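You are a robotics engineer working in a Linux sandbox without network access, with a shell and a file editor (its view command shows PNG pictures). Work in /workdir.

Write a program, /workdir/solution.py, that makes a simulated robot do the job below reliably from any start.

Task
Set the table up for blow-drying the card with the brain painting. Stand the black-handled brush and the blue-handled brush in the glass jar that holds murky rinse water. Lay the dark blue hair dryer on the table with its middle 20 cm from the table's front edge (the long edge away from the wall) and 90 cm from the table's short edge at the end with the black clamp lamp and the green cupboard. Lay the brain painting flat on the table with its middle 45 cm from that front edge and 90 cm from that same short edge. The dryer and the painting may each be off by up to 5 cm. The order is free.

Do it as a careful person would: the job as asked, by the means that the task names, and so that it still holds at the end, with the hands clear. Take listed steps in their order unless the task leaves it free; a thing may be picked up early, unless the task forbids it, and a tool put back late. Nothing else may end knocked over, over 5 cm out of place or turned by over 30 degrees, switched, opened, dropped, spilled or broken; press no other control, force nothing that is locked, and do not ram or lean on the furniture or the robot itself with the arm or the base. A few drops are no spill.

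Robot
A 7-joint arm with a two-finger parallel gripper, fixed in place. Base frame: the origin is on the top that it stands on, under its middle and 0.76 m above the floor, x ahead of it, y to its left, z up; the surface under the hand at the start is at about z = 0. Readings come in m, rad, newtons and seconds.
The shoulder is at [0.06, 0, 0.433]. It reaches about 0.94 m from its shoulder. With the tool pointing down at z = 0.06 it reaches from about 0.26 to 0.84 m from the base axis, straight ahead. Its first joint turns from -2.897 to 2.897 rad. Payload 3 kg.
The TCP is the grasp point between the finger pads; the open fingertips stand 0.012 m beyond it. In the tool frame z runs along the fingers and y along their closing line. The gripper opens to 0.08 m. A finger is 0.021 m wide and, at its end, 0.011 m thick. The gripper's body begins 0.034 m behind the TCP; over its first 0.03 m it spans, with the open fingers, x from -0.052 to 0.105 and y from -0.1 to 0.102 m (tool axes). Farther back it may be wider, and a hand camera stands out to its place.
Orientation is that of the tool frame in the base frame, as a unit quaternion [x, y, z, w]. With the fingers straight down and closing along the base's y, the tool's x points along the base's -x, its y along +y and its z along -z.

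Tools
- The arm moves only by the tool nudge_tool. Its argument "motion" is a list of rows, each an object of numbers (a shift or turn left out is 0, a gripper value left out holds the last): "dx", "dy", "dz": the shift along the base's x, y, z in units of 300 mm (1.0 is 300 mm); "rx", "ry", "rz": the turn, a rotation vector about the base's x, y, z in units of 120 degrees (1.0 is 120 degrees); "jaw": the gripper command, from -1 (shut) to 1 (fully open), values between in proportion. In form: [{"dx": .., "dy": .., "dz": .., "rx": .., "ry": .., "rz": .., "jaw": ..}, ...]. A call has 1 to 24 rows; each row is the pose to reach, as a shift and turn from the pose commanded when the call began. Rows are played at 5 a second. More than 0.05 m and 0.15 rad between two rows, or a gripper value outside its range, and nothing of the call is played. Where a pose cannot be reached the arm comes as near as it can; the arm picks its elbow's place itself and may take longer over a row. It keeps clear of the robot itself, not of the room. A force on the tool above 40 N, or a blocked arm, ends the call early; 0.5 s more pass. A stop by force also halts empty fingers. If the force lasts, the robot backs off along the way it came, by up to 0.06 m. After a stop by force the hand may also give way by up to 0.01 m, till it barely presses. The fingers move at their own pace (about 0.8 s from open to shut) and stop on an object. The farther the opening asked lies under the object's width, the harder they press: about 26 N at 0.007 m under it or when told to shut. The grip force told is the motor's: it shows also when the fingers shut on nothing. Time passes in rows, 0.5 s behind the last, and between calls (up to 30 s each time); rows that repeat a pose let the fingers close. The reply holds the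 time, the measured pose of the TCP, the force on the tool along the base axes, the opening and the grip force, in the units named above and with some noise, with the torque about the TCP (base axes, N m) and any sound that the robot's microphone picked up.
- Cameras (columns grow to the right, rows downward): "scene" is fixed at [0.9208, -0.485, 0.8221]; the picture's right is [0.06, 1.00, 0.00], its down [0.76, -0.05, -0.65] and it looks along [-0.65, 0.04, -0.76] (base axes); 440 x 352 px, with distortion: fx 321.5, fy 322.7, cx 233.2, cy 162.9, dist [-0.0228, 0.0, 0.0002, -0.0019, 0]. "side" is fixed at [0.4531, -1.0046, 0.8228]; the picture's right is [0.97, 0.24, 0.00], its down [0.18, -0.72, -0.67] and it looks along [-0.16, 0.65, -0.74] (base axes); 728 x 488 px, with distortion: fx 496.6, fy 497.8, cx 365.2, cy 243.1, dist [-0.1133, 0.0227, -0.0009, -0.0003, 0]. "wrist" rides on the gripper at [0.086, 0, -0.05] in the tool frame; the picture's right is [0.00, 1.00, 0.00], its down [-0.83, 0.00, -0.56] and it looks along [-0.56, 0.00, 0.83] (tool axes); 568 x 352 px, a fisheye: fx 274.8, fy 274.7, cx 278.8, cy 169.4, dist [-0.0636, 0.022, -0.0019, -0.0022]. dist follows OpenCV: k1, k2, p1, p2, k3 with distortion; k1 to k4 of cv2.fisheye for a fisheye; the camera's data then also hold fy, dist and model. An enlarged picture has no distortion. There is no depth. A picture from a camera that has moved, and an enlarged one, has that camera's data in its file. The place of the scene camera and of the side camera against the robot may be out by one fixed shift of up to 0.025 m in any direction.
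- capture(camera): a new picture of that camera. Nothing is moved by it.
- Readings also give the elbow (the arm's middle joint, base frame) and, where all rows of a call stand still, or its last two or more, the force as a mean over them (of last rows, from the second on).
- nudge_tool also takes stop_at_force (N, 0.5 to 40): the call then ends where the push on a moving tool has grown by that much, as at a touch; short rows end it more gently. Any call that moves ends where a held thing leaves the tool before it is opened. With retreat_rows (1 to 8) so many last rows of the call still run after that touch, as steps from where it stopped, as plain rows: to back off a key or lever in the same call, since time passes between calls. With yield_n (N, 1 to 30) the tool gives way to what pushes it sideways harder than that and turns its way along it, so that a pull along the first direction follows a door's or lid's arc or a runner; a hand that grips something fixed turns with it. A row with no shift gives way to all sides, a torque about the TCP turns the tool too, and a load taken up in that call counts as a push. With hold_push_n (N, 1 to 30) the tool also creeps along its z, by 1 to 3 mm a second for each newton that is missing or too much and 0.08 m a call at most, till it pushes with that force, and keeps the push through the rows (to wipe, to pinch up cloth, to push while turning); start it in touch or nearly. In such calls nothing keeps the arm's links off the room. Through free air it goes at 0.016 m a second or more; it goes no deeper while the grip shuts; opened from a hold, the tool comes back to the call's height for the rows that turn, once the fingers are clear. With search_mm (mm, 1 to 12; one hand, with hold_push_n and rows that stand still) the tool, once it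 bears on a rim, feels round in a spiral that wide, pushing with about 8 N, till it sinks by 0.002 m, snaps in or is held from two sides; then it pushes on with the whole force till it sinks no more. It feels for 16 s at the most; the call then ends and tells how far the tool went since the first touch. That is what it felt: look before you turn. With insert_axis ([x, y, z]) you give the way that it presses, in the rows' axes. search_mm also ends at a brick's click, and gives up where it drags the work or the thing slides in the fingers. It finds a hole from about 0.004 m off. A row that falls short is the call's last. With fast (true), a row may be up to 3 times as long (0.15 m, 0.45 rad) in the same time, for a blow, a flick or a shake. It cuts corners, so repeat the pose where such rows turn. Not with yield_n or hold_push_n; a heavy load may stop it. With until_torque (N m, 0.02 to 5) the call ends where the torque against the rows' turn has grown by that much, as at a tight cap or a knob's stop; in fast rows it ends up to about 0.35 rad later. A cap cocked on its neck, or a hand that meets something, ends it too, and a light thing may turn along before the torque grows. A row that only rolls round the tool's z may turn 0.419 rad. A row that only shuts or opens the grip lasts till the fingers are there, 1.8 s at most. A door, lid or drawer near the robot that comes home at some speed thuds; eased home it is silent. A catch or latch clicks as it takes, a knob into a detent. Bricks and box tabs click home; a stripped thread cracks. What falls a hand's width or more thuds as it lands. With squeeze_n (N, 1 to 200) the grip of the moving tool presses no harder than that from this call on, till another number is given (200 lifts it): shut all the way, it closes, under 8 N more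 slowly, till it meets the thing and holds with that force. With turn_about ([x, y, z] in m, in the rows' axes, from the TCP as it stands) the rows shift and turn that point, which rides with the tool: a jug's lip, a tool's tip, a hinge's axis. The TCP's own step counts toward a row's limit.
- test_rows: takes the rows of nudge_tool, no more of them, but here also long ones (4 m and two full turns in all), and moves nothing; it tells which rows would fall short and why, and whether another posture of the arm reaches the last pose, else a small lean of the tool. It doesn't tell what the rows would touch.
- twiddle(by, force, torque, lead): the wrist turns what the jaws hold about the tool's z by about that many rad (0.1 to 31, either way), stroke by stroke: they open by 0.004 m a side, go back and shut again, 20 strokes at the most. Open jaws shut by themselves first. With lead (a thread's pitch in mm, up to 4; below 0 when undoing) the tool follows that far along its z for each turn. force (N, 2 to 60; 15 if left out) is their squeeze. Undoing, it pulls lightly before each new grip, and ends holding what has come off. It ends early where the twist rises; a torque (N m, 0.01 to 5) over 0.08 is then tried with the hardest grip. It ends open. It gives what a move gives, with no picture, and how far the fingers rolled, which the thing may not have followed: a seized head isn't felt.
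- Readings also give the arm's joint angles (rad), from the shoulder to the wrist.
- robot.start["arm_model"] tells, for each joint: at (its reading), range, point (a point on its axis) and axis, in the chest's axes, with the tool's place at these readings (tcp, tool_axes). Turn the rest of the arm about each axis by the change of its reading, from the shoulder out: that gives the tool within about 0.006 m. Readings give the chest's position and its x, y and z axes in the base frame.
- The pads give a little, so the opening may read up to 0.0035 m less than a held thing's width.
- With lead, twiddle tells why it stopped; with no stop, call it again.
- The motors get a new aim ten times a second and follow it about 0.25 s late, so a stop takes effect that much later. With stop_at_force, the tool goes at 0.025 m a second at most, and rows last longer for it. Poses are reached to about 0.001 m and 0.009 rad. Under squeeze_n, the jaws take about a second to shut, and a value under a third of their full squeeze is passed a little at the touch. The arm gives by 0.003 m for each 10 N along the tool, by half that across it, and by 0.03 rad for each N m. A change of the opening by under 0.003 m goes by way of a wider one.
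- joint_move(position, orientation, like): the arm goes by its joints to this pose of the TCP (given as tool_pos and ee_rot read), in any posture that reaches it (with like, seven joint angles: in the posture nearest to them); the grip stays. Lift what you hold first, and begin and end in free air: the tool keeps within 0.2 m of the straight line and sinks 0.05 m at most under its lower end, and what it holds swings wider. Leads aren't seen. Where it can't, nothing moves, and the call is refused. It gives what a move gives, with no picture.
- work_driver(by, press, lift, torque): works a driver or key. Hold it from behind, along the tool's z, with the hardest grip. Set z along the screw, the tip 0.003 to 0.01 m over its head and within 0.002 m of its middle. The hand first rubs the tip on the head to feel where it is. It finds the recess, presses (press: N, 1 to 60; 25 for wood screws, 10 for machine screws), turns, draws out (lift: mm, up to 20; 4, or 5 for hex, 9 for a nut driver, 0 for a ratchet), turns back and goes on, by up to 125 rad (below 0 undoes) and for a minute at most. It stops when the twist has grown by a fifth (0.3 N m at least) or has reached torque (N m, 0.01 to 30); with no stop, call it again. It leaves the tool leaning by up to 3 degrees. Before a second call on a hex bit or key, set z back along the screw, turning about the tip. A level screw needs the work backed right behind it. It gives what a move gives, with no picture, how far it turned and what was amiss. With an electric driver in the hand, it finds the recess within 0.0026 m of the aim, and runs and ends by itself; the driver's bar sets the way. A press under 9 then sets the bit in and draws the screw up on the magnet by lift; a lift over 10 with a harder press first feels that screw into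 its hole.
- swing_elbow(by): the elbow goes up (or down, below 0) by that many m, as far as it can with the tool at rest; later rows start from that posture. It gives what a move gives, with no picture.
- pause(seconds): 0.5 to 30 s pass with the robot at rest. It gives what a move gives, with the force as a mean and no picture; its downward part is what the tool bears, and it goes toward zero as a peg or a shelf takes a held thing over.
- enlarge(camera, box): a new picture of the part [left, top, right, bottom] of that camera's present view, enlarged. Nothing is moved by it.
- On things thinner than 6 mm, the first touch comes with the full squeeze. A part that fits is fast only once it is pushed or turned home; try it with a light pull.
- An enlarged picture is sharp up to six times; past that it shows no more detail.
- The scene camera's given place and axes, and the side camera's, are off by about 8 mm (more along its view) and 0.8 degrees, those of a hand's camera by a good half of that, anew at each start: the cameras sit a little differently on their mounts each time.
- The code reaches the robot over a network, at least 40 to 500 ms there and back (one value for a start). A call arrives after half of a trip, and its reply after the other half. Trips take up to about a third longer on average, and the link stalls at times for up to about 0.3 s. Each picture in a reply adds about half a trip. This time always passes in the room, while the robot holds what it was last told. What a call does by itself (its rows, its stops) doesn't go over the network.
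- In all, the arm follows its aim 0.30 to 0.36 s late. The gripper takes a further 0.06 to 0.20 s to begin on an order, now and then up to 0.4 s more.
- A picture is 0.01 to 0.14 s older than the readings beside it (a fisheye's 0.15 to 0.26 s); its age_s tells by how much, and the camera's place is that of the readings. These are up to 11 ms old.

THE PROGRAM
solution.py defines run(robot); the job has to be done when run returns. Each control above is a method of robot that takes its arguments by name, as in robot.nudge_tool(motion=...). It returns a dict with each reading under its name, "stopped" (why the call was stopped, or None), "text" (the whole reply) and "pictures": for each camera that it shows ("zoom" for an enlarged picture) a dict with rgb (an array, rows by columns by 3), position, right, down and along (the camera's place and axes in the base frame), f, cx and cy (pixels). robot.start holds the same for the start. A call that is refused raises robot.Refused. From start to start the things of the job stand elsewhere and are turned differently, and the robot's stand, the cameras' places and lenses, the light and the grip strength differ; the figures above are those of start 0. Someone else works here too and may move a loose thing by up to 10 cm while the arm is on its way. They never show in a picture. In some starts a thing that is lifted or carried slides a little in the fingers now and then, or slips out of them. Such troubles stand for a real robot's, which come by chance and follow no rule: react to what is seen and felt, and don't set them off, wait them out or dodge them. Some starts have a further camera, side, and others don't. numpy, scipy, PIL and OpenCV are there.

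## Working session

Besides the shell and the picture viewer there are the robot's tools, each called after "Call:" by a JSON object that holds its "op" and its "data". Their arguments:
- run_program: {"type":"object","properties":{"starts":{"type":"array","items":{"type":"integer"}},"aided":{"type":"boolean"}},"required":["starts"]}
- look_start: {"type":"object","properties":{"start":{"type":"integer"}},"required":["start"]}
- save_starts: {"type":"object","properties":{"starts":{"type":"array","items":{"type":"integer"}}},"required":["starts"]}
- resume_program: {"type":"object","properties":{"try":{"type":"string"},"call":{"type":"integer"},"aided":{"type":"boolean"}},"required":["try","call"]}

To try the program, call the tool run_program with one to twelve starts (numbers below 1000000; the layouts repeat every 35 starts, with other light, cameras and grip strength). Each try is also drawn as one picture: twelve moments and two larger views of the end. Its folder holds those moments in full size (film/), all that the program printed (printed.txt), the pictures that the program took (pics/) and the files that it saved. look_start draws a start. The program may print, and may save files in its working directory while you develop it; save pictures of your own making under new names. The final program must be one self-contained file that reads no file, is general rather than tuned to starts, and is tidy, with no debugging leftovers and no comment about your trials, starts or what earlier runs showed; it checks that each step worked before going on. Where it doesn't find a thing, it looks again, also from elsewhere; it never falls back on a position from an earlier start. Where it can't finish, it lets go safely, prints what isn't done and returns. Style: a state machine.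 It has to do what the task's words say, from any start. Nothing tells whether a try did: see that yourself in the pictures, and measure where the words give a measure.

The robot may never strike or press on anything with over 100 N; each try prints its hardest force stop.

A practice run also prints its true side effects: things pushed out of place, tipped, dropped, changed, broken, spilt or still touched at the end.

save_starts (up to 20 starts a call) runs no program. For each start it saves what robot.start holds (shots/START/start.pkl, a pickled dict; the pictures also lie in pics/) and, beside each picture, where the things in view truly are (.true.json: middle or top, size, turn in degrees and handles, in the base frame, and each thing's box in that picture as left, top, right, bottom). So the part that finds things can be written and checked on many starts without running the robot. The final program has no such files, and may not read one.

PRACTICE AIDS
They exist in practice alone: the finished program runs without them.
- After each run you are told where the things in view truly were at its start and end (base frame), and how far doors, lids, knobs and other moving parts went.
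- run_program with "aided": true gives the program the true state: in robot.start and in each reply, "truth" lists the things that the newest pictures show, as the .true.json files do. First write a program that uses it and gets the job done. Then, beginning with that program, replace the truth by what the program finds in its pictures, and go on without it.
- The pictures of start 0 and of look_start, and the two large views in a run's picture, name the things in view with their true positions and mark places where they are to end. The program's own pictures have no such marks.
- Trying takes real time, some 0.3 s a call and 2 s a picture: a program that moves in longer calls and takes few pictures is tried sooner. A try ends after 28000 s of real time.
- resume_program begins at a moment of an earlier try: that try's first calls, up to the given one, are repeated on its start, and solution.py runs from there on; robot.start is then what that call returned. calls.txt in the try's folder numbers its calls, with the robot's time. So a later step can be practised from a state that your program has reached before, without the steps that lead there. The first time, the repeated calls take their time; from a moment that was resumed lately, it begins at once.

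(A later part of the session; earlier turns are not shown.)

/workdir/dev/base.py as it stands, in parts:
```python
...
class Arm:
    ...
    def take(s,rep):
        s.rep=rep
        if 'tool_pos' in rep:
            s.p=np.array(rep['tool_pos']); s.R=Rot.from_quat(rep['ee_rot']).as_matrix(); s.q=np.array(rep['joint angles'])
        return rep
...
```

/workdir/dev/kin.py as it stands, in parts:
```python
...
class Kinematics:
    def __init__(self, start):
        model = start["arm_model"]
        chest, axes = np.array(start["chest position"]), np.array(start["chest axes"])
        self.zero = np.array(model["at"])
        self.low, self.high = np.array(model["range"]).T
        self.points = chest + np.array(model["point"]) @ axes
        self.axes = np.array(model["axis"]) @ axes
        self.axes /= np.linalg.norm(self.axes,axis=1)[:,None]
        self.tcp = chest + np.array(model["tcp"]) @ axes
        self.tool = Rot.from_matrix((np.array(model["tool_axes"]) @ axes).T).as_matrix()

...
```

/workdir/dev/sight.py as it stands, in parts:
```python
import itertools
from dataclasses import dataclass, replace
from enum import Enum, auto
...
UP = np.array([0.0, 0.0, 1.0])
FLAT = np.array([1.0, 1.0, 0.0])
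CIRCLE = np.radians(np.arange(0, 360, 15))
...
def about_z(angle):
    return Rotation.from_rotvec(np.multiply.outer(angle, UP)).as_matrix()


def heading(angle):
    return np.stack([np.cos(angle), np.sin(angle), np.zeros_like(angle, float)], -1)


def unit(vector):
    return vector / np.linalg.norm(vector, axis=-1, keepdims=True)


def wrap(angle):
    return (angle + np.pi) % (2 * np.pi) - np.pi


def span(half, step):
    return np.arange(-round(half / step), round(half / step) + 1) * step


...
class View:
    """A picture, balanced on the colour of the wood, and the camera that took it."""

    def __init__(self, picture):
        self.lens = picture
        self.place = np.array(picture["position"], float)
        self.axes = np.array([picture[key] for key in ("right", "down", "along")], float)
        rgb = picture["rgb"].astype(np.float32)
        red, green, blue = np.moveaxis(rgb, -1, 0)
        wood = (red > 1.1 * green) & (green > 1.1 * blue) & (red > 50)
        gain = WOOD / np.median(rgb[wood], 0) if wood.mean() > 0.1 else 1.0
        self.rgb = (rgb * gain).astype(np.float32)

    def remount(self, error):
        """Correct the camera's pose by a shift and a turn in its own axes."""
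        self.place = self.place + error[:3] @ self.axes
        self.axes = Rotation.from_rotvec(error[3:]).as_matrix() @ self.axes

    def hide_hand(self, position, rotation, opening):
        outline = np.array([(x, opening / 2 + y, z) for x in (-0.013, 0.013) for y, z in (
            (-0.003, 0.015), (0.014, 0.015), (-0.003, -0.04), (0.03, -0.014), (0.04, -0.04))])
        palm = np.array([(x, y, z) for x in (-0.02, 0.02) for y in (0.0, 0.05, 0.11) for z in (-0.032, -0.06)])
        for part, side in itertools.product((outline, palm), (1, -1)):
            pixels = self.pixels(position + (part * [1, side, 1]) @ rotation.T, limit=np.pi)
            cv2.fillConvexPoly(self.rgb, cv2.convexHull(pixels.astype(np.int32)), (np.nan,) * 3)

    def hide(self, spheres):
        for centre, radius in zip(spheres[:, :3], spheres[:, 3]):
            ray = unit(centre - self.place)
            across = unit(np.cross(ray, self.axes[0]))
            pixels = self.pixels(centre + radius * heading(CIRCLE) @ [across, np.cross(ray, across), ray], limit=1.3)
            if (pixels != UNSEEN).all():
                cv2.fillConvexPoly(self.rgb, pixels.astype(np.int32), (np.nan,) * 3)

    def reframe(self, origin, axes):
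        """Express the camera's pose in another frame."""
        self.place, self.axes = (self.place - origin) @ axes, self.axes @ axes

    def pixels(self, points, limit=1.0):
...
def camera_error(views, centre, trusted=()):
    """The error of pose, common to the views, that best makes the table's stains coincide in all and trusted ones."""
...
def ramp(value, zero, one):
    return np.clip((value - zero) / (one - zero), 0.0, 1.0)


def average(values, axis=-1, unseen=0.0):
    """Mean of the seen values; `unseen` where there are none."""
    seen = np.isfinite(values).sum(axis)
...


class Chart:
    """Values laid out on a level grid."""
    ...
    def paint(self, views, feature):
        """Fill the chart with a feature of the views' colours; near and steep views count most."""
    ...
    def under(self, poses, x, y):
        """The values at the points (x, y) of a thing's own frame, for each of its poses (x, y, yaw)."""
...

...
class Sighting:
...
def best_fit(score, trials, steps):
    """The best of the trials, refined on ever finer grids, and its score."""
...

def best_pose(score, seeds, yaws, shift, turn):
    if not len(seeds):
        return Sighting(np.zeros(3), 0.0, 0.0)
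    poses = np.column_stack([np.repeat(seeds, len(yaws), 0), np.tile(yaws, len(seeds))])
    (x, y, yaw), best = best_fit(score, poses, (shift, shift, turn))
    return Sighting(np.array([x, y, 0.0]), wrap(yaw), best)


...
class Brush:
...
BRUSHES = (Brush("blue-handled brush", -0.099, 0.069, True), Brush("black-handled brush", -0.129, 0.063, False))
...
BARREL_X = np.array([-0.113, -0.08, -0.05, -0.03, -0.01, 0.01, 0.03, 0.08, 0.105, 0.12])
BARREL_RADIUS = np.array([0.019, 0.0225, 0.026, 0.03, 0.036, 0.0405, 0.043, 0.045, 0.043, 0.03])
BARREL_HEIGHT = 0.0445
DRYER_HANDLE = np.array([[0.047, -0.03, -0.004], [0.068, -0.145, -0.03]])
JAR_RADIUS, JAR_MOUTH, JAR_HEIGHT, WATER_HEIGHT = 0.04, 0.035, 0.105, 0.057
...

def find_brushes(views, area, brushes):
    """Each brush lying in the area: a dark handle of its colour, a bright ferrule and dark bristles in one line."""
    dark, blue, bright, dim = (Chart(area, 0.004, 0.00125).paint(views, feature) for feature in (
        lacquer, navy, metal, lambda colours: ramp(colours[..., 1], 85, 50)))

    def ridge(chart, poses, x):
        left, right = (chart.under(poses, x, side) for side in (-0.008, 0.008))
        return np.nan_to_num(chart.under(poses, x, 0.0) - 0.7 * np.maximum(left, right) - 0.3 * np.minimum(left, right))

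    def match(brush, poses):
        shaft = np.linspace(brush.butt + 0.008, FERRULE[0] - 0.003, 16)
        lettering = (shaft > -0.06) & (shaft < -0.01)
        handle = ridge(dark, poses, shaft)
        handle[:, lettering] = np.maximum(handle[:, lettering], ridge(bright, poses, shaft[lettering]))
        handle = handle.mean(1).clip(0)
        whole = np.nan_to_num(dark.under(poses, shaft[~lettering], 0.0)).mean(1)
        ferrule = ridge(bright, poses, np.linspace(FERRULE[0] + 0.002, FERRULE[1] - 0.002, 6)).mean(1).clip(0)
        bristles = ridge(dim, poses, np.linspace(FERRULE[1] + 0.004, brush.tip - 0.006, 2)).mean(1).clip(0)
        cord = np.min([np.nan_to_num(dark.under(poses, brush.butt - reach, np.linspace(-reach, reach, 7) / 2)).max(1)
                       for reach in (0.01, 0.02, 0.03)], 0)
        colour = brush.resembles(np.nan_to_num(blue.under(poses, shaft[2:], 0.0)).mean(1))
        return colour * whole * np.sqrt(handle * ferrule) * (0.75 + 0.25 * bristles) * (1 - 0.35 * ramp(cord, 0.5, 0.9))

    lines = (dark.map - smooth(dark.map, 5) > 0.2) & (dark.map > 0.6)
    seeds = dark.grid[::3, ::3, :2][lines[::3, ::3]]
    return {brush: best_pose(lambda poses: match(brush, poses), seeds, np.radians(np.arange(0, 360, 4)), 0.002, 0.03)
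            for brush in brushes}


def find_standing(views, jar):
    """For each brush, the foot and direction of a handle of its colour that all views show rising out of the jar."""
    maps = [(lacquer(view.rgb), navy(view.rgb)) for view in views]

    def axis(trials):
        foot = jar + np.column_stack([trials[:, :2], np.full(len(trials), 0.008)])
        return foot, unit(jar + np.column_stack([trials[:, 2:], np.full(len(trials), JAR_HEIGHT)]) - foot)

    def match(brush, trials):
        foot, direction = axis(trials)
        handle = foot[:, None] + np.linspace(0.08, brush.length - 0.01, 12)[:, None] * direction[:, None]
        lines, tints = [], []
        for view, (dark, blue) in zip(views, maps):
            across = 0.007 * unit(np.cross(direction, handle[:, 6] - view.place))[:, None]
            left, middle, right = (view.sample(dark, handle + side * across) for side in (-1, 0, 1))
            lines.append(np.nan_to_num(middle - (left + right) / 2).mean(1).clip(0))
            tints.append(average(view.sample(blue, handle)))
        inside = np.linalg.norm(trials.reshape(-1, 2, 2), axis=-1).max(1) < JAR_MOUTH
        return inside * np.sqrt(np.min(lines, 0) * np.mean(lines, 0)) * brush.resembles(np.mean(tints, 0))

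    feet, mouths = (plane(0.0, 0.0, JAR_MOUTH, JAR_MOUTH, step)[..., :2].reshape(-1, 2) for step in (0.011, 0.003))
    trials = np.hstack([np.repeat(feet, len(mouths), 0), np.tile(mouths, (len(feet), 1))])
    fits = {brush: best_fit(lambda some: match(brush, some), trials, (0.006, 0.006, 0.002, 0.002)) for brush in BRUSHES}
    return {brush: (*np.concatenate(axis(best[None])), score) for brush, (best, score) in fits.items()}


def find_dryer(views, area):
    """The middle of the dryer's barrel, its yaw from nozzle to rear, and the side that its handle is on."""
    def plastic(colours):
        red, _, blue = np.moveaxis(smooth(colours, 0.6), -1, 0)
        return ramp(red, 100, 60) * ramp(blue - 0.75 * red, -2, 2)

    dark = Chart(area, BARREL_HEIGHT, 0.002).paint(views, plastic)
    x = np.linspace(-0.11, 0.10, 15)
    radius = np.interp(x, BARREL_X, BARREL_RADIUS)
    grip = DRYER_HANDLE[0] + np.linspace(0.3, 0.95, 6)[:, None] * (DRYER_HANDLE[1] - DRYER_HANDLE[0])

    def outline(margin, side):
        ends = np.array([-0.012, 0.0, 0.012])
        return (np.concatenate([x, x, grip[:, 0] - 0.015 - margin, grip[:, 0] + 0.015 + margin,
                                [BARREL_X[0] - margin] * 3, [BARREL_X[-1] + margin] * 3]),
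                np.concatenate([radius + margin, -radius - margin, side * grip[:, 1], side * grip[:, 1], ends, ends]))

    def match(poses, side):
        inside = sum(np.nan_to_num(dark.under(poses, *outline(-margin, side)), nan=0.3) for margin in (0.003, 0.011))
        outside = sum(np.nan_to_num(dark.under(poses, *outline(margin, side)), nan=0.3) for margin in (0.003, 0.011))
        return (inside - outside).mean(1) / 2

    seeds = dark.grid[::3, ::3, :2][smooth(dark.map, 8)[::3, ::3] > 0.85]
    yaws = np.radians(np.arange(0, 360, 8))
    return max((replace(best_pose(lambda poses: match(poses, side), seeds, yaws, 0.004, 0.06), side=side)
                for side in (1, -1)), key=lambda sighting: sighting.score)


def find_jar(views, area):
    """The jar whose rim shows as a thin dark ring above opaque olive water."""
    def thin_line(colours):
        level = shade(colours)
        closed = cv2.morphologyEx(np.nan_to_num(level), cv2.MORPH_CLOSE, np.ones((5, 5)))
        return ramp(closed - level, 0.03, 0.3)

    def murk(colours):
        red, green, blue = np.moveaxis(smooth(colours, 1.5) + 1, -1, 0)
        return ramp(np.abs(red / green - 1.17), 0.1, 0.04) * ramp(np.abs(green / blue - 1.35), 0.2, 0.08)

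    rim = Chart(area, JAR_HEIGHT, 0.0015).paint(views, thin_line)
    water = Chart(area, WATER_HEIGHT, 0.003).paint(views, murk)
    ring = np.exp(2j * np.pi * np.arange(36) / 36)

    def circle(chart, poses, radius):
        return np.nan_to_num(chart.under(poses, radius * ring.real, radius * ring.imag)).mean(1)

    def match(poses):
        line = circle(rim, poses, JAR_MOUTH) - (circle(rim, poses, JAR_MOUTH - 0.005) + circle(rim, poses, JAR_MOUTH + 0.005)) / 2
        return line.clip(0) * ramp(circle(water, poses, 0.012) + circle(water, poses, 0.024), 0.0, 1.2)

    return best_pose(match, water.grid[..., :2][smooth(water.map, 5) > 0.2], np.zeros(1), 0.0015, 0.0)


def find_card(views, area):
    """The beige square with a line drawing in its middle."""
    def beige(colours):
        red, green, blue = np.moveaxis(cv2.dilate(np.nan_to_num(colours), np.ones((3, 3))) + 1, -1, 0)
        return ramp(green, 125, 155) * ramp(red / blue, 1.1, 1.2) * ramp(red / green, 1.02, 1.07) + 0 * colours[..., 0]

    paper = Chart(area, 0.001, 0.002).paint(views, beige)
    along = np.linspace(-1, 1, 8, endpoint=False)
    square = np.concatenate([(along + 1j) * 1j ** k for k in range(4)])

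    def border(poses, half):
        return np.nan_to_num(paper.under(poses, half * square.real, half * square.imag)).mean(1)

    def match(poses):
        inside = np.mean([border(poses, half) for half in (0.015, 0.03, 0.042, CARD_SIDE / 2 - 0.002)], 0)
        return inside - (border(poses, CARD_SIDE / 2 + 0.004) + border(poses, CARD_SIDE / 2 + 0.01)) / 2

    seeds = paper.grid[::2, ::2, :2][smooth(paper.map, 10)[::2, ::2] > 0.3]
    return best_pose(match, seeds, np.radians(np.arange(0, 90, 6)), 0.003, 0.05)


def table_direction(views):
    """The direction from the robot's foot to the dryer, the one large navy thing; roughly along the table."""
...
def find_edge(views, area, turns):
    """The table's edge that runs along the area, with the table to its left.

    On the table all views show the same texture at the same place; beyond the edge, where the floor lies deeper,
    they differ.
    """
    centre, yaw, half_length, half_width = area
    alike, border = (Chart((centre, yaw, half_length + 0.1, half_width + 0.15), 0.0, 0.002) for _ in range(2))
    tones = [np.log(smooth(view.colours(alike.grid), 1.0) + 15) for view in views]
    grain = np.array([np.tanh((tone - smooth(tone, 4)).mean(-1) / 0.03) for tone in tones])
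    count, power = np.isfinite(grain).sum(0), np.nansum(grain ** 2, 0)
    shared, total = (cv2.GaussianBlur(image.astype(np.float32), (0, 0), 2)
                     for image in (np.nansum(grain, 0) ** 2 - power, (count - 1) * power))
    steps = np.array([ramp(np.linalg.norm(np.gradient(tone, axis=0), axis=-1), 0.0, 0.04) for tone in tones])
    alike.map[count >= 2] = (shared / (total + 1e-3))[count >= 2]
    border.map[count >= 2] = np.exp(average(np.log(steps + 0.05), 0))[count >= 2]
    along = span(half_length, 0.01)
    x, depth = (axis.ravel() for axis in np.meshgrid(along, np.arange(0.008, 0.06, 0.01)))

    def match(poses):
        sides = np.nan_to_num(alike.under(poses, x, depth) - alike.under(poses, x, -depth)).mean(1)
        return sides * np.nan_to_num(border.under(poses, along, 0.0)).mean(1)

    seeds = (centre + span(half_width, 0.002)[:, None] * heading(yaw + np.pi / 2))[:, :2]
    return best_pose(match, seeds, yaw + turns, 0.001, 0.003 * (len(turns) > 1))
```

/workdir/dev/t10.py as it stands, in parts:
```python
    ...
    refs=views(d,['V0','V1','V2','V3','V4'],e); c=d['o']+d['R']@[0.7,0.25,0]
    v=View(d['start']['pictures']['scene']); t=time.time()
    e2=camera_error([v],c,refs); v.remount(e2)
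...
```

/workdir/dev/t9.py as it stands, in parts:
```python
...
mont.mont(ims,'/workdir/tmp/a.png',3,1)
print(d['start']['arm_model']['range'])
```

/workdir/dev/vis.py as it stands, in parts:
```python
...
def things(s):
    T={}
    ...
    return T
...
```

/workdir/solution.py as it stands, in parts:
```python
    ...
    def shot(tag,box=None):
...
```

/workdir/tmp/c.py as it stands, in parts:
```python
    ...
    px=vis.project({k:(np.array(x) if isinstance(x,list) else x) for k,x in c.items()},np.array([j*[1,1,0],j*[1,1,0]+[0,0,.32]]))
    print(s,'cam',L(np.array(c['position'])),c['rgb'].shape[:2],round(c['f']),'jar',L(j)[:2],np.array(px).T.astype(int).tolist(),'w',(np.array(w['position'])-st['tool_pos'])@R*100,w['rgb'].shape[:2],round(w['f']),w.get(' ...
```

```bash
cd /workdir; python3 - <<'E'
s=open('dev/sight.py').read()
s=s.replace('''def best_pose(score, seeds, yaws, shift, turn):
    if not len(seeds):
        return Sighting(np.zeros(3), 0.0, 0.0)
    poses = np.column_stack([np.repeat(seeds, len(yaws), 0), np.tile(yaws, len(seeds))])
    (x, y, yaw), best = best_fit(score, poses, (shift, shift, turn))
    return Sighting(np.array([x, y, 0.0]), wrap(yaw), best)
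''','''def best_pose(score, seeds, yaws, shift, turn, least):
    """The pose on the table that scores best, if it scores at least so much."""
    if not len(seeds):
        return None
    poses = np.column_stack([np.repeat(seeds, len(yaws), 0), np.tile(yaws, len(seeds))])
    (x, y, yaw), best = best_fit(score, poses, (shift, shift, turn))
    return Sighting(np.array([x, y, 0.0]), wrap(yaw), best) if best >= least else None
''')
s=s.replace('''def find_brushes(views, area, brushes):
    """Each brush lying in the area: a dark handle of its colour, a bright ferrule and dark bristles in one line."""''','''def find_brush(views, area, brush):
    """A dark handle of the brush's colour, a bright ferrule and dark bristles in one line."""''')
s=s.replace("    def match(brush, poses):\n        shaft","    def match(poses):\n        shaft")
s=s.replace('''    return {brush: best_pose(lambda poses: match(brush, poses), seeds, np.radians(np.arange(0, 360, 4)), 0.002, 0.03)
            for brush in brushes}''','''    return best_pose(match, seeds, np.radians(np.arange(0, 360, 4)), 0.002, 0.03, least=0.38)''')
s=s.replace('''def find_standing(views, jar):
    """For each brush, the foot and direction of a handle of its colour that all views show rising out of the jar."""''','''def find_standing(views, jar, brush):
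    """The ends of a handle of the brush's colour that all views show rising out of the jar."""''')
s=s.replace("    def match(brush, trials):","    def match(trials):")
s=s.replace('''    fits = {brush: best_fit(lambda some: match(brush, some), trials, (0.006, 0.006, 0.002, 0.002)) for brush in BRUSHES}
    return {brush: (*np.concatenate(axis(best[None])), score) for brush, (best, score) in fits.items()}
''','''    best, score = best_fit(match, trials, (0.006, 0.006, 0.002, 0.002))
    (foot,), (direction,) = axis(best[None])
    return (foot, foot + brush.length * direction) if score > 0.35 else None
''')
s=s.replace('''    return max((replace(best_pose(lambda poses: match(poses, side), seeds, yaws, 0.004, 0.06), side=side)
                for side in (1, -1)), key=lambda sighting: sighting.score)
''','''    found = {side: best_pose(lambda poses: match(poses, side), seeds, yaws, 0.004, 0.06, least=0.45) for side in (1, -1)}
    return max((replace(sighting, side=side) for side, sighting in found.items() if sighting),
               key=lambda sighting: sighting.score, default=None)
''')
s=s.replace("np.zeros(1), 0.0015, 0.0)","np.zeros(1), 0.0015, 0.0, least=0.3)")
s=s.replace("np.radians(np.arange(0, 90, 6)), 0.003, 0.05)","np.radians(np.arange(0, 90, 6)), 0.003, 0.05, least=0.4)")
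s=s.replace("0.003 * (len(turns) > 1))","0.003 * (len(turns) > 1), least=0.2)")
s=s.replace('''    def __init__(self, picture):
        self.lens = picture
        self.place = np.array(picture["position"], float)
        self.axes = np.array([picture[key] for key in ("right", "down", "along")], float)
''','''    def __init__(self, picture, error=np.zeros(6)):
        """The error of the camera's pose is a shift and a turn in its own axes."""
        self.lens = picture
        axes = np.array([picture[key] for key in ("right", "down", "along")], float)
        self.place = picture["position"] + error[:3] @ axes
        self.axes = Rotation.from_rotvec(error[3:]).as_matrix() @ axes
''')
a=s.index('    def remount'); b=s.index('    def hide_hand')
s=s[:a]+s[b:]
open('dev/sight.py','w').write(s)
E
cat > dev/job.py <<'E'
from sight import *
# BEGIN
DOWN = np.diag([-1.0, 1.0, -1.0])
CAMERA = np.array([0.086, 0.0, -0.05])
CAMERA_TILT = np.radians(30)
OPEN, BRUSH_OPENING = 0.08, 0.026
LIMB_RADIUS = 0.07
HAND = np.array([[(-0.02, -0.103, -0.075), (0.02, 0.103, -0.034)],
                 [(-0.028, -0.1, -0.12), (0.028, 0.1, -0.075)],
                 [(-0.054, -0.03, -0.083), (-0.02, 0.03, -0.047)],
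                 [(0.02, -0.014, -0.085), (0.112, 0.014, -0.051)],
                 [(-0.045, -0.045, -0.23), (0.045, 0.045, -0.12)]])
FINGER = np.array([[(-0.0105, 0.0, -0.015), (0.0105, 0.013, 0.012)],
                   [(-0.0105, 0.0, -0.034), (0.0105, 0.026, -0.015)]])
PLATE = np.array([(-0.19, -0.11, 0.07), (0.125, -0.11, 0.07), (0.125, 0.195, 0.07), (-0.19, 0.195, 0.07)])
NOTHING = np.zeros((0, 4))


class Failure(Exception):
    """A step did not work out."""


def combinations(*ranges):
    return np.array(list(itertools.product(*ranges)), float).T


def tool(yaw, tilt=0.0, flip=0.0, roll=0.0):
    """Tool rotations with the fingers tilted from straight down towards the yaw; the camera trails unless flipped."""
    yaw, tilt, flip, roll = np.broadcast_arrays(yaw, tilt, flip, roll)
    return Rotation.from_euler("ZXY", np.stack([yaw, roll, -tilt], -1)).as_matrix() @ about_z(np.pi * flip) @ DOWN


def spheres(start, end, radius, count):
    """A row of spheres (x, y, z, radius), the form in which all obstacles are kept."""
    return np.column_stack([np.linspace(start, end, count), np.broadcast_to(radius, count)])


def placed(shape, position, rotation):
    """A shape of spheres at a pose, or at each of an array of poses."""
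    centres = position[..., None, :] + shape[:, :3] @ np.swapaxes(rotation, -1, -2)
    return np.concatenate([centres, np.broadcast_to(shape[:, 3:], (*centres.shape[:-1], 1))], -1)


def gap(shapes, obstacles):
    """The least distance of each shape from the obstacles."""
    flat = shapes.reshape(-1, 4)
    distances = (cdist(flat[:, :3], obstacles[:, :3]) - obstacles[:, 3]).min(1, initial=1.0) - flat[:, 3]
    return distances.reshape(shapes.shape[:-1]).min(-1, initial=1.0)


def hand_gap(positions, rotations, boxes, obstacles):
    """The least distance of the hand's boxes from the obstacles, at each pose."""
    local = (obstacles[:, :3] - positions[:, None]) @ rotations
    distances = [np.linalg.norm(local - local.clip(low, high), axis=-1) for low, high in boxes]
    return (np.min(distances, 0) - obstacles[:, 3]).min(1)


def hand_height(positions, rotations, boxes):
    """The height of the lowest corner of the hand's boxes, at each pose."""
    return positions[:, 2] + (boxes * rotations[:, None, None, 2]).min(2).sum(2).min(1)


def hand_boxes(opening):
    finger = FINGER + [0.0, opening / 2, 0.0]
    return np.concatenate([HAND, finger, np.sort(finger * [1, -1, 1], 1)])


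class Kinematics:
    """The arm's model, for arrays of postures."""

    def __init__(self, start):
        model = start["arm_model"]
        chest, frame = np.array(start["chest position"]), np.array(start["chest axes"])
        self.zero = np.array(model["at"])
        self.low, self.high = np.array(model["range"]).T
        self.pivots = chest + model["point"] @ frame
        self.axes = unit(model["axis"] @ frame)
        self.tcp = chest + model["tcp"] @ frame
        self.tool = Rotation.from_matrix((model["tool_axes"] @ frame).T).as_matrix()

    def forward(self, joints):
        rotation, shift = np.tile(np.eye(3), (len(joints), 1, 1)), np.zeros((len(joints), 3))
        pivots, axes = [], []
        for pivot, axis, angle in zip(self.pivots, self.axes, (joints - self.zero).T):
            pivots.append(rotation @ pivot + shift)
            axes.append(rotation @ axis)
            rotation = rotation @ Rotation.from_rotvec(angle[:, None] * axis).as_matrix()
            shift = pivots[-1] - rotation @ pivot
        return rotation @ self.tcp + shift, rotation @ self.tool, np.stack(pivots, 1), np.stack(axes, 1)

    def solve(self, positions, rotations, joints, steps=30):
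        """Postures near the given ones that reach the poses, and whether they do."""
        low, high = self.low + 0.06, self.high - 0.06
        for _ in range(steps):
            at, facing, pivots, axes = self.forward(joints)
            error = np.hstack([positions - at, 0.3 * Rotation.from_matrix(rotations @ facing.mT).as_rotvec()])
            jacobian = np.concatenate([np.cross(axes, at[:, None] - pivots), 0.3 * axes], 2)
            for _ in range(2):
                step = (jacobian @ np.linalg.solve(jacobian.mT @ jacobian + 3e-4 * np.eye(6), error[..., None]))[..., 0]
                jacobian = jacobian * ~((joints <= low) & (step < 0) | (joints >= high) & (step > 0))[..., None]
            joints = np.clip(joints + step / np.maximum(np.abs(step).max(1, keepdims=True) / 0.4, 1), low, high)
        return joints, np.linalg.norm(error, axis=1) < 0.002

    def seeds(self, positions, rotations, swing):
        """Elbow-up postures that face the poses, with the elbow swung aside."""
        azimuth = np.arctan2(*(positions - self.pivots[0]).T[1::-1])
        yaw = np.arctan2(-rotations[:, 0, 1], rotations[:, 1, 1])
        middle = (self.low[6] + self.high[6]) / 2
        return np.column_stack(np.broadcast_arrays(
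            azimuth - 0.8 * swing, 0.4, swing, 1.8, 0.0, 0.8, middle + wrap(azimuth - yaw - middle)))

    def strain(self, joints):
        """A cost for being near a joint's limit, stretched out or swung aside."""
        room = np.minimum(joints - self.low, self.high - joints)
        return 3 * (0.3 - room).clip(0).sum(1) + 2 * (0.8 - joints[:, 3]).clip(0) + 0.3 * np.abs(joints[:, 2])

    def limbs(self, joints):
        """Spheres along the forearm and the wrist."""
        at, facing, pivots, _ = self.forward(joints)
        centres = np.concatenate([np.linspace(pivots[:, 3], pivots[:, 5], 7),
                                  [pivots[:, 6], at - 0.17 * facing[:, :, 2]]]).swapaxes(0, 1)
        return np.concatenate([centres, np.full((*centres.shape[:2], 1), LIMB_RADIUS)], -1)


class Arm:
    """The robot's motions, with its latest readings."""

    def __init__(self, robot):
        self.robot = robot
        self.read(robot.start)

    def read(self, reply):
        self.position = np.array(reply["tool_pos"])
        self.rotation = Rotation.from_quat(reply["ee_rot"]).as_matrix()
        self.joints = np.array(reply["joint angles"])
        self.opening = reply["opening"]
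        return reply.get("stopped")

    def play(self, position, rotation, step, **options):
        """Move along a straight line; the reason if the motion was stopped."""
        shift, turn = position - self.position, Rotation.from_matrix(rotation @ self.rotation.T).as_rotvec()
        count = int(max(np.linalg.norm(shift) / step, np.linalg.norm(turn) / (4 * step))) + 1
        row = np.concatenate([shift / 0.3, turn / np.radians(120)]) / count
        for done in range(0, count, 22):
            rows = np.minimum(np.arange(1, min(count - done, 22) + 3), min(count - done, 22))[:, None] * row
            motion = [dict(zip(("dx", "dy", "dz", "rx", "ry", "rz"), values)) for values in rows.tolist()]
            stopped = self.read(self.robot.nudge_tool(motion=motion, **options))
            if stopped:
                return stopped
        return None

    def move(self, position, rotation=None, step=0.03, **options):
        stopped = self.play(position, self.rotation if rotation is None else rotation, step, **options)
        if stopped or np.linalg.norm(position - self.position) > 0.015:
            raise Failure(f"a motion ended early ({stopped or 'out of reach'})")

    def feel(self, position, force, slack):
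        """Move gently till the position or a touch, which must not come earlier than the slack allows."""
        self.play(position, self.rotation, 0.012, stop_at_force=force)
        if np.linalg.norm(position - self.position) > slack:
            raise Failure("the hand met something on its way")

    def swing(self, position, rotation, joints):
        stopped = self.read(self.robot.joint_move(
            position=position.tolist(), orientation=Rotation.from_matrix(rotation).as_quat().tolist(), like=joints.tolist()))
        if stopped:
            raise Failure(f"a motion ended early ({stopped})")

    def grip(self, opening):
        self.read(self.robot.nudge_tool(motion=[{"jaw": 2 * opening / OPEN - 1}] * 3))

    def settle(self):
        self.read(self.robot.pause(seconds=0.5))


class Eyes:
    """The wrist and scene cameras, corrected by their errors of pose once these are known."""

    def __init__(self, robot, arm):
        self.robot, self.arm = robot, arm
        self.wrist_error = self.scene_error = np.zeros(6)

    def shoot(self, zoom=False):
        """A wrist picture with the hand's state."""
        self.arm.settle()
        if zoom:
            lens = self.robot.start["pictures"]["wrist"]
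            box = np.tile([lens["cx"], lens["cy"]], 2) + lens["f"] * np.array([-0.55, -0.55, 0.55, 0.45])
            picture = self.robot.enlarge(camera="wrist", box=box.astype(int).tolist())["pictures"]["zoom"]
        else:
            picture = self.robot.capture(camera="wrist")["pictures"]["wrist"]
        return picture, self.arm.position, self.arm.rotation, self.arm.opening

    def develop(self, shot):
        view = View(shot[0], self.wrist_error)
        view.hide_hand(*shot[1:])
        return view

    def wrist(self, zoom=False):
        return self.develop(self.shoot(zoom))

    def overview(self):
        return View(self.robot.start["pictures"]["scene"], self.scene_error)

    def scene(self, centre, radius):
        """The scene camera's enlarged view of a region."""
        self.arm.settle()
        whole = self.overview()
        pixel, half = whole.pixels(centre[None])[0], whole.lens["f"] * radius / np.linalg.norm(centre - whole.place)
        box = np.concatenate([pixel - half, pixel + half]).clip(0, np.tile(whole.rgb.shape[1::-1], 2))
        reply = self.robot.enlarge(camera="scene", box=box.astype(int).tolist())
        return View(reply["pictures"]["zoom"], self.scene_error)


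@dataclass
class Table:
    """Its frame runs from the corner at the lamp's end along the front edge (x) and towards the wall (y)."""
    corner: np.ndarray
    yaw: float

    def point(self, local):
        return self.corner + local @ about_z(self.yaw).T

    def local(self, points):
        return (points - self.corner) @ about_z(self.yaw)


DRYER_GOAL, CARD_GOAL = np.array([0.90, 0.20, 0.0]), np.array([0.90, 0.45, 0.0])
DRYER_MIDDLE = np.array([0.0, -0.065, 0.0])
DRYER_GRIP = np.array([-0.033, 0.0, BARREL_HEIGHT])
WALL_SIDE = ((0.85, 0.1), (0.85, 0.27), (0.745, 0.49), (0.745, 0.62), (0.745, 0.75))


def dryer_shape(side):
    x = np.linspace(-0.1, 0.085, 14)
    barrel = spheres((x[0], 0, 0), (x[-1], 0, 0), np.interp(x, BARREL_X, BARREL_RADIUS) + 0.001, len(x))
    return np.vstack([barrel, spheres(*DRYER_HANDLE, 0.02, 7)]) * [1, side, 1, 1] + [0, 0, BARREL_HEIGHT, 0]


class Scene:
    """What has been seen of the table and the things on it; None or absent where a thing has not been found."""

    def __init__(self):
        self.table = self.jar = self.dryer = self.card = self.clutter = None
        self.lying, self.standing = {}, {}

    def fixtures(self):
        """The robot's plate and column, and the lamps and things along the wall."""
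        rows = [spheres(a, b, 0.03, 12) for a, b in zip(PLATE, np.roll(PLATE, 1, 0))]
        rows.append(spheres((0.06, 0.0, 0.15), (0.06, 0.0, 0.45), 0.09, 5))
        if self.table:
            rows += [spheres(*self.table.point([(0.2, *row), (1.4, *row)]), 0.1, 16) for row in WALL_SIDE]
        return np.vstack(rows)

    def jar_spheres(self):
        if not self.jar:
            return NOTHING
        rim = np.column_stack([JAR_MOUTH * heading(CIRCLE) + (JAR_HEIGHT - 0.005) * UP, np.full(len(CIRCLE), 0.005)])
        return np.vstack([rim, spheres(0 * UP, 0.07 * UP, JAR_RADIUS, 6)]) + [*self.jar.place, 0]

    def standing_spheres(self):
        return np.vstack([NOTHING, *(spheres(*ends, 0.005, 20) for ends in self.standing.values())])

    def dryer_spheres(self):
        return placed(dryer_shape(self.dryer.side), self.dryer.place, about_z(self.dryer.yaw)) if self.dryer else NOTHING

    def obstacles(self, with_dryer=True):
        return np.vstack([self.fixtures(), self.jar_spheres(), self.standing_spheres(),
                          self.dryer_spheres() if with_dryer else NOTHING])

    def dryer_is_placed(self, tolerance):
        if not self.dryer:
            return False
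        middle = self.dryer.place + about_z(self.dryer.yaw) @ (self.dryer.side * DRYER_MIDDLE)
        return np.linalg.norm(self.table.local(middle) - DRYER_GOAL) < tolerance

    def card_is_placed(self, tolerance):
        return bool(self.card) and np.linalg.norm(self.table.local(self.card.place) - CARD_GOAL) < tolerance

    def remaining(self, tolerance):
        """The parts of the job that are not seen to be done."""
        parts = {f"the {brush.name} does not stand in the jar": brush in self.standing for brush in BRUSHES}
        parts["the hair dryer is not at its place"] = self.dryer_is_placed(tolerance)
        parts["the brain painting is not at its place"] = self.card_is_placed(tolerance)
        return [part for part, done in parts.items() if not done]


@dataclass
class Path:
    """Tool poses to pass through, the posture for the first, and the parameters that they were made from."""
    positions: np.ndarray
    rotations: np.ndarray
    joints: np.ndarray
    choice: np.ndarray


@dataclass
class Hold:
    """A brush in the fingers: its tip and the direction to it, in the tool's frame."""
    brush: Brush
    tip: np.ndarray
    direction: np.ndarray

    def spheres(self):
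        return spheres(self.tip, self.tip - self.brush.length * self.direction, 0.005, 12)


class Planner:
    """Chooses the cheapest of many candidate motions that the arm can make without touching anything."""

    def __init__(self, kinematics, arm, scene):
        self.kinematics, self.arm, self.scene = kinematics, arm, scene
        self.random = np.random.default_rng(0)
        self.variety = 0.0

    def clearance(self, joints, opening, obstacles):
        positions, rotations, _, _ = self.kinematics.forward(joints)
        limbs = self.kinematics.limbs(joints)
        return np.min([hand_gap(positions, rotations, hand_boxes(opening), obstacles), gap(limbs, obstacles),
                       hand_height(positions, rotations, HAND) + 0.003, limbs[..., 2].min(1) - LIMB_RADIUS], 0)

    def best_path(self, choices, costs, positions, rotations, opening, obstacles, margin=0.008):
        """The positions and rotations are lists of waypoints, each with one entry per candidate."""
        positions, rotations = np.stack(positions, 1), np.stack(rotations, 1)
        costs = costs + self.variety * self.random.random(len(costs))
        order = np.argsort(costs)[:min(np.isfinite(costs).sum(), 2400)]
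        best, lowest = None, np.inf
        for begin in range(0, len(order), 120):
            if costs[order[begin]] + 1 > lowest:
                break
            index, swing = combinations(order[begin:begin + 120], (0.0, -0.7, 0.7)).T.T
            index = index.astype(int)
            seeds = self.kinematics.seeds(positions[index, 0], rotations[index, 0], swing)
            first = joints = self.kinematics.solve(positions[index, 0], rotations[index, 0], seeds)[0]
            strain = np.zeros(len(index))
            for k in range(positions.shape[1]):
                joints, reached = self.kinematics.solve(positions[index, k], rotations[index, k], joints, steps=8)
                free = reached & (self.clearance(joints, opening, obstacles) > margin)
                strain = np.maximum(strain, self.kinematics.strain(joints))
                index, first, joints, strain = index[free], first[free], joints[free], strain[free]
                if not len(index):
                    break
            else:
                total = costs[index] + strain + 0.15 * np.linalg.norm(first - self.arm.joints, axis=1)
                if total.min() < lowest:
                    lowest, pick = total.min(), index[total.argmin()]
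                    best = Path(positions[pick], rotations[pick], first[total.argmin()], choices[:, pick])
        return best

    def route(self, goal, load):
        """Postures from the present one to the goal, in a line that bulges away from obstacles if it has to."""
        line = np.linspace(self.arm.joints, goal, 17)
        positions, rotations, _, _ = self.kinematics.forward(line)
        bulge = np.sqrt(np.sin(np.linspace(0, np.pi, len(line))))[:, None]
        detours = combinations((0, -0.08, 0.08, -0.16, 0.16), (0, -0.08, 0.08, -0.16, 0.16), (0, 0.06, 0.12, 0.2, -0.06)).T
        obstacles = self.scene.obstacles()
        best, widest = None, 0.005
        for detour in sorted(detours, key=np.linalg.norm):
            joints = self.kinematics.solve(positions + bulge * detour, rotations, line, steps=8)[0] if detour.any() else line
            at, facing, _, _ = self.kinematics.forward(joints)
            carried = placed(load, at, facing)
            room = np.min([self.clearance(joints, self.arm.opening, obstacles), gap(carried, obstacles),
                           hand_height(at, facing, hand_boxes(OPEN)) - 0.08,
                           carried[..., 2].min(1, initial=1.0) - 0.05], 0)
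            if len(load):
                room = np.minimum(room, self.scene.table.local(carried[..., :3].mean(1))[:, 1] + 0.02)
            if room[1:-1].min() > widest:
                widest = room[1:-1].min()
                stride = 2 if detour.any() else int(np.clip(12 / (np.abs(goal - line[0]).max() + 0.01), 2, 16))
                best = joints[stride:-1:stride]
            if widest > min(0.04, room[0], room[-1]) - 0.005:
                break
        if best is None:
            raise Failure("there is no free way for the arm")
        return best

    def viewpoint(self, spot, distance, yaws, slant):
        """A pose from which the wrist camera looks at the spot, about that far off the vertical."""
        yaw, off = choices = combinations(yaws, np.radians([0, -15, 15, -30, 30]))
        sight = heading(yaw) * np.sin(slant + off)[:, None] - UP * np.cos(slant + off)[:, None]
        rotations = tool(yaw, slant + off - CAMERA_TILT)
        positions = spot - distance * sight - rotations @ CAMERA
        return self.best_path(choices, 4 * np.abs(off), [positions], [rotations], OPEN, self.scene.obstacles(), 0.04)

    def brush_grasp(self, brush, with_dryer=True):
        """A pen grip near the butt, so that the bristles can reach the bottom of the jar."""
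        seen = self.scene.lying[brush]
        flip, tilt, skew, reach = choices = combinations(
            (0, 1), np.radians([20, 10, 0]), np.radians([0, -15, 15, -30, 30]), (0.025, 0.035, 0.045, 0.058, 0.07))
        rotations = tool(seen.yaw + skew, tilt, flip)
        spot = seen.place + (brush.butt + reach)[:, None] * heading(seen.yaw)
        height = 0.0012 + 0.013 * np.cos(tilt) + 0.008 * np.sin(tilt)
        grasp = spot + 0.004 * UP - ((height - 0.004) / np.cos(tilt))[:, None] * rotations[:, :, 2]
        pads = combinations((-0.012, 0.0, 0.012), (-0.026, -0.018, -0.01, 0.01, 0.018, 0.026))
        clutter = average(self.scene.clutter.under(np.column_stack([spot[:, :2], seen.yaw + skew]), *pads))
        costs = 0.2 * flip - 2 * tilt + 4 * np.abs(skew) + 20 * np.abs(reach - 0.035) + 10 * clutter
        positions = [grasp + rise * UP for rise in (0.13, 0.08, 0.04, 0.0)]
        return self.best_path(choices, costs, positions, [rotations] * 4, BRUSH_OPENING, self.scene.obstacles(with_dryer))

    def insertion(self, hold, camera, yaws):
        """Above the jar, down into it and away, with the held brush side-on to the scene camera."""
        scene, jar = self.scene, self.scene.jar.place
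        yaw, lean, aside, depth = choices = combinations(
            yaws, np.radians([15, 5, 25]), (0.0, -0.013, 0.013), (0.018, 0.035, 0.05))
        rotations = tool(yaw, np.arcsin(hold.direction[2]) + lean - np.pi / 2, hold.direction[0] > 0)
        above = jar + aside[:, None] * heading(yaw + np.pi / 2) + 0.135 * UP - rotations @ hold.tip
        inside = above + 0.045 * np.tan(lean)[:, None] * heading(yaw) + (depth - 0.135)[:, None] * UP
        away = inside - 0.09 * rotations[:, :, 2]
        crowding = np.min([gap(placed(hold.spheres(), position, rotations), scene.standing_spheres())
                           for position in np.linspace(above, inside, 6)], 0)
        bearing = np.degrees(np.abs(wrap(yaw - np.arctan2(*(camera - jar)[1::-1]))))
        workplaces = [scene.table.point(DRYER_GOAL), *(seen.place for seen in (scene.dryer, *scene.lying.values()) if seen)]
        overhang = cdist(jar - 0.07 * heading(yaw), workplaces).min(1)
        costs = (3 * np.abs(lean - np.radians(15)) + 20 * np.abs(aside) + 40 * depth + 2 * ramp(crowding, 0.004, -0.006)
                 + 3 * ramp(np.abs(bearing - 105), 30, 75) + ramp(overhang, 0.25, 0.1))
        return self.best_path(choices, costs, [above, (above + inside) / 2, inside, away], [rotations] * 4,
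                              BRUSH_OPENING, scene.obstacles())

    def dryer_grasps(self):
        """Grips on the barrel's waist, as deep as the palm allows: their costs, positions and rotations."""
        seen = self.scene.dryer
        flip, tilt, roll = combinations((0, 1), np.radians([15, 8, 0]), np.radians([0, -12, 12, -24, 24, -34, 34]))
        rotations = tool(seen.yaw, tilt, flip, roll)
        waist = np.tile(seen.place + about_z(seen.yaw) @ DRYER_GRIP, (len(flip), 1))
        back = 0.001 - hand_gap(waist, rotations, HAND, self.scene.dryer_spheres())
        positions = waist - back[:, None] * rotations[:, :, 2]
        fit = (back < 0.007) & (hand_height(positions, rotations, hand_boxes(OPEN)) > 0.003)
        return (3 * np.abs(roll) - tilt)[fit], positions[fit], rotations[fit]

    def dryer_carries(self):
        """Ways to carry the dryer to its goal, or else aside from the brushes: costs, and poses along each."""
        scene, table, seen = self.scene, self.scene.table, self.scene.dryer
        shape = dryer_shape(seen.side)
        spots = [DRYER_GOAL]
        if scene.lying:
            spots += list(combinations(np.arange(0.6, 1.11, 0.07), np.arange(0.12, 0.45, 0.07), [0.0]).T)
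        spot, handle, lift = combinations(range(len(spots)), np.radians(np.arange(-180, 46, 15)), (0.05, 0.13, 0.22))
        turn = handle - wrap(seen.yaw - table.yaw - seen.side * np.radians(81))
        end = table.point(np.array(spots)[spot.astype(int)]) - about_z(seen.yaw + turn) @ (seen.side * DRYER_MIDDLE)
        start, end = seen.place + about_z(seen.yaw) @ DRYER_GRIP * FLAT, end + about_z(seen.yaw + turn) @ DRYER_GRIP * FLAT
        share = np.array([0.0, *np.linspace(0, 1, 7), 1.0])
        turns = share * turn[:, None]
        places = (start + share[:, None] * (end - start)[:, None] - about_z(seen.yaw + turns) @ DRYER_GRIP * FLAT
                  + np.outer(lift, [0, *[1] * 7, 0])[..., None] * UP)
        bodies = placed(shape, places, about_z(seen.yaw + turns))
        keep_off = [NOTHING, *(spheres(lying.place + brush.butt * heading(lying.yaw), lying.place + brush.tip * heading(
            lying.yaw), np.linspace(0.12, 0.04, 6), 6) for brush, lying in scene.lying.items())]
        if scene.card:
            keep_off.append([[*scene.card.place, 0.05 * (len(spots) > 1)]])
        across = table.local(bodies[:, -1, :, :3])[..., 1]
        room = gap(bodies, np.vstack([scene.jar_spheres(), scene.standing_spheres()]))
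        free = ((room[:, 1:].min(1) > np.minimum(0.03, room[:, 0] - 0.005)) & (gap(bodies[:, -1], np.vstack(keep_off)) > 0)
                & (across.min(1) > 0.05) & (across.max(1) < 0.5))
        costs = (1.2 * (np.abs(handle) - 0.4).clip(0) + 0.3 * np.abs(turn) + 25 * lift + 4 * (spot > 0)
                 + 3 * np.linalg.norm(end - start, axis=1))
        return costs[free], places[free], turns[free]

    def dryer_move(self):
        """Down to the grip, up, across, down and away."""
        grasp_costs, grasps, grasp_rotations = self.dryer_grasps()
        carry_costs, places, turns = self.dryer_carries()
        if not len(grasp_costs) or not len(carry_costs):
            return None
        grasp, carry = choices = combinations(range(len(grasp_costs)), np.argsort(carry_costs)[:150]).astype(int)
        rotations = list((about_z(turns[carry]) @ grasp_rotations[grasp, None]).swapaxes(0, 1))
        offsets = about_z(turns[carry]) @ (grasps[grasp] - self.scene.dryer.place)[:, None, :, None]
        positions = list((places[carry] + offsets[..., 0]).swapaxes(0, 1))
        hover, away = (positions[k] - 0.16 * rotations[k][:, :, 2] for k in (0, -1))
        return self.best_path(choices, grasp_costs[grasp] + carry_costs[carry], [hover, *positions, away],
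                              [rotations[0], *rotations, rotations[-1]], OPEN, self.scene.obstacles(with_dryer=False))

    def card_slide(self):
        """Down onto two opposite corners of the card, across to its goal and up."""
        seen = self.scene.card
        corner, off = choices = combinations(np.radians([45, 135, 225, 315]), np.radians([0, -12, 12]))
        yaw = seen.yaw + corner + off
        start, end = (np.tile(place + 0.014 * UP, (len(yaw), 1)) for place in (seen.place, self.scene.table.point(CARD_GOAL)))
        pads = combinations((-0.01, 0.0, 0.01), (-0.05, -0.042, 0.042, 0.05))
        costs = 5 * np.abs(off) + 10 * average(self.scene.clutter.under(np.column_stack([start[:, :2], yaw]), *pads))
        positions = [start + 0.14 * UP, *np.linspace(start, end, 4), end + 0.14 * UP]
        return self.best_path(choices, costs, positions, [tool(yaw)] * 6, OPEN, self.scene.obstacles())


class State(Enum):
    FIND_TABLE = auto()
    SURVEY = auto()
    CHOOSE = auto()
    GRASP_BRUSH = auto()
    STAND_BRUSH = auto()
    GRASP_DRYER = auto()
    LAY_DRYER = auto()
    SLIDE_CARD = auto()
    RECOVER = auto()
    FINISH = auto()


TABLE_VIEWS = ((0.52, -0.14, 0), (0.52, -0.32, 90), (0.3, -0.4, -90), (0.1, -0.42, -135), (-0.05, -0.42, -90))
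SURVEY_SPOTS = (((0.53, 0.15), (0.8, 0.12), (1.05, 0.2), (0.9, 0.46), (0.62, 0.45)),
                ((0.36, 0.12), (0.67, 0.2), (0.93, 0.12), (1.15, 0.4), (0.86, 0.34), (0.76, 0.56), (0.48, 0.4)))
TOLERANCE, LAST_TOLERANCE = 0.025, 0.045
MOST_FAILURES, MOST_CHOICES, MOST_IDLE_SURVEYS = 12, 40, 3


class Job:
    """One method for each state; each returns the next state or raises Failure."""

    def __init__(self, robot):
        self.robot = robot
        self.arm = Arm(robot)
        self.eyes = Eyes(robot, self.arm)
        self.scene = Scene()
        self.planner = Planner(Kinematics(robot.start), self.arm, self.scene)
        self.direction = self.path = self.brush = self.hold = None
        self.table_shots = []
        self.carrying_dryer = False
        self.failures = self.choices = self.idle_surveys = 0

    def travel(self, path):
        """Go through free air to the start of a path."""
        if path is None:
            raise Failure("the arm finds no pose for the next step")
        postures = self.planner.route(path.joints, self.hold.spheres() if self.hold else NOTHING)
        if len(postures):
            for position, rotation, joints in zip(*self.planner.kinematics.forward(postures)[:2], postures):
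                self.arm.swing(position, rotation, joints)
        self.arm.swing(path.positions[0], path.rotations[0], path.joints)

    def face(self, spot, distance=0.37, yaws=CIRCLE, slant=0.0):
        """Point the wrist camera at a spot; False if it cannot be."""
        path = self.planner.viewpoint(spot, distance, yaws, slant)
        if path:
            self.travel(path)
        return bool(path)

    def look_for(self, find, near):
        """Look down on a place and find a thing around it."""
        return find([self.eyes.wrist(), self.eyes.wrist(zoom=True)], (near, 0.0, 0.28, 0.28)) if self.face(near) else None

    def hover(self, known, find, slack, symmetry=1):
        """Look at a thing from the start of its path and trim the path to it; False if it has been moved."""
        self.travel(self.path)
        seen = find([self.eyes.wrist()], (known.place, 0.0, 0.24, 0.24))
        if not seen:
            seen = self.look_for(find, known.place)
            if not seen:
                raise Failure("a thing is no longer where it was seen")
            self.travel(self.path)
        turn = wrap(symmetry * (seen.yaw - known.yaw)) / symmetry
        unmoved = np.linalg.norm(seen.place - known.place) < slack and abs(turn) < 0.12
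        self.path.positions = seen.place + (self.path.positions - known.place) @ about_z(turn).T
        self.path.rotations = about_z(turn) @ self.path.rotations
        known.place, known.yaw, known.side = seen.place, seen.yaw, seen.side
        return unmoved

    def inspect_jar(self):
        """Look at the jar from two sides to see which brushes stand in it."""
        scene, views, yaws = self.scene, [], CIRCLE
        for _ in range(2):
            if not self.face(scene.jar.place + 0.1 * UP, 0.3, yaws, np.radians(20)):
                raise Failure("the jar cannot be looked at")
            views.append(self.eyes.wrist(zoom=True))
            yaws = np.arctan2(*(scene.jar.place - views[0].place)[1::-1]) + np.radians(np.arange(75, 286, 15))
        scene.jar = find_jar(views, (scene.jar.place, 0.0, 0.16, 0.16)) or scene.jar
        found = {brush: find_standing(views, scene.jar.place, brush) for brush in BRUSHES}
        scene.standing = {brush: ends for brush, ends in found.items() if ends}

    def head_for_table(self):
        """Find roughly where the table runs, and bring the hand over it, away from the lamps."""
        pictures = self.robot.start["pictures"]
        self.direction = table_direction([View(pictures["scene"]), View(pictures["wrist"])])
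        if self.direction is None:
            self.arm.move(self.arm.position, about_z(np.radians(50)) @ self.arm.rotation)
            self.direction = table_direction([View(pictures["scene"]), self.eyes.wrist()])
        if self.direction is None:
            raise Failure("the hair dryer is not in sight")
        radius = np.linalg.norm(self.arm.position * FLAT)
        if wrap(np.arctan2(*self.arm.position[1::-1]) - self.direction) > np.radians(-10):
            self.arm.move(radius * heading(self.direction - np.radians(10)) + self.arm.position[2] * UP)

    def find_table(self):
        """Calibrate the cameras on the table's stains, and find its front edge and the short edge by the robot."""
        if self.direction is None:
            self.head_for_table()
        ahead = about_z(self.direction)
        for x, y, yaw in TABLE_VIEWS:
            spot = ahead @ [x, y, 0] + min(self.failures, 2) * self.planner.random.uniform(-0.04, 0.04, 3) * FLAT
            if self.face(spot, 0.45, self.direction + np.radians([yaw, yaw - 15, yaw + 15])):
                self.table_shots.append(self.eyes.shoot())
        self.eyes.wrist_error = np.zeros(6)
        error = camera_error([self.eyes.develop(shot) for shot in self.table_shots], ahead @ [0.4, -0.2, 0])
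        if error is None:
            raise Failure("the wrist camera's views of the table do not agree")
        self.eyes.wrist_error = error
        views = [self.eyes.develop(shot) for shot in self.table_shots]
        front = find_edge(views, (ahead @ [0.35, -0.42, 0], self.direction, 0.35, 0.25), np.radians(span(25, 0.5)))
        if not front:
            raise Failure("the table's front edge is not in sight")
        along, across = heading(front.yaw), heading(front.yaw + np.pi / 2)
        foot = (front.place @ across) * across
        for back, inward, yaw in ((0.15, 0.05, 180), (0.1, 0.1, 135)):
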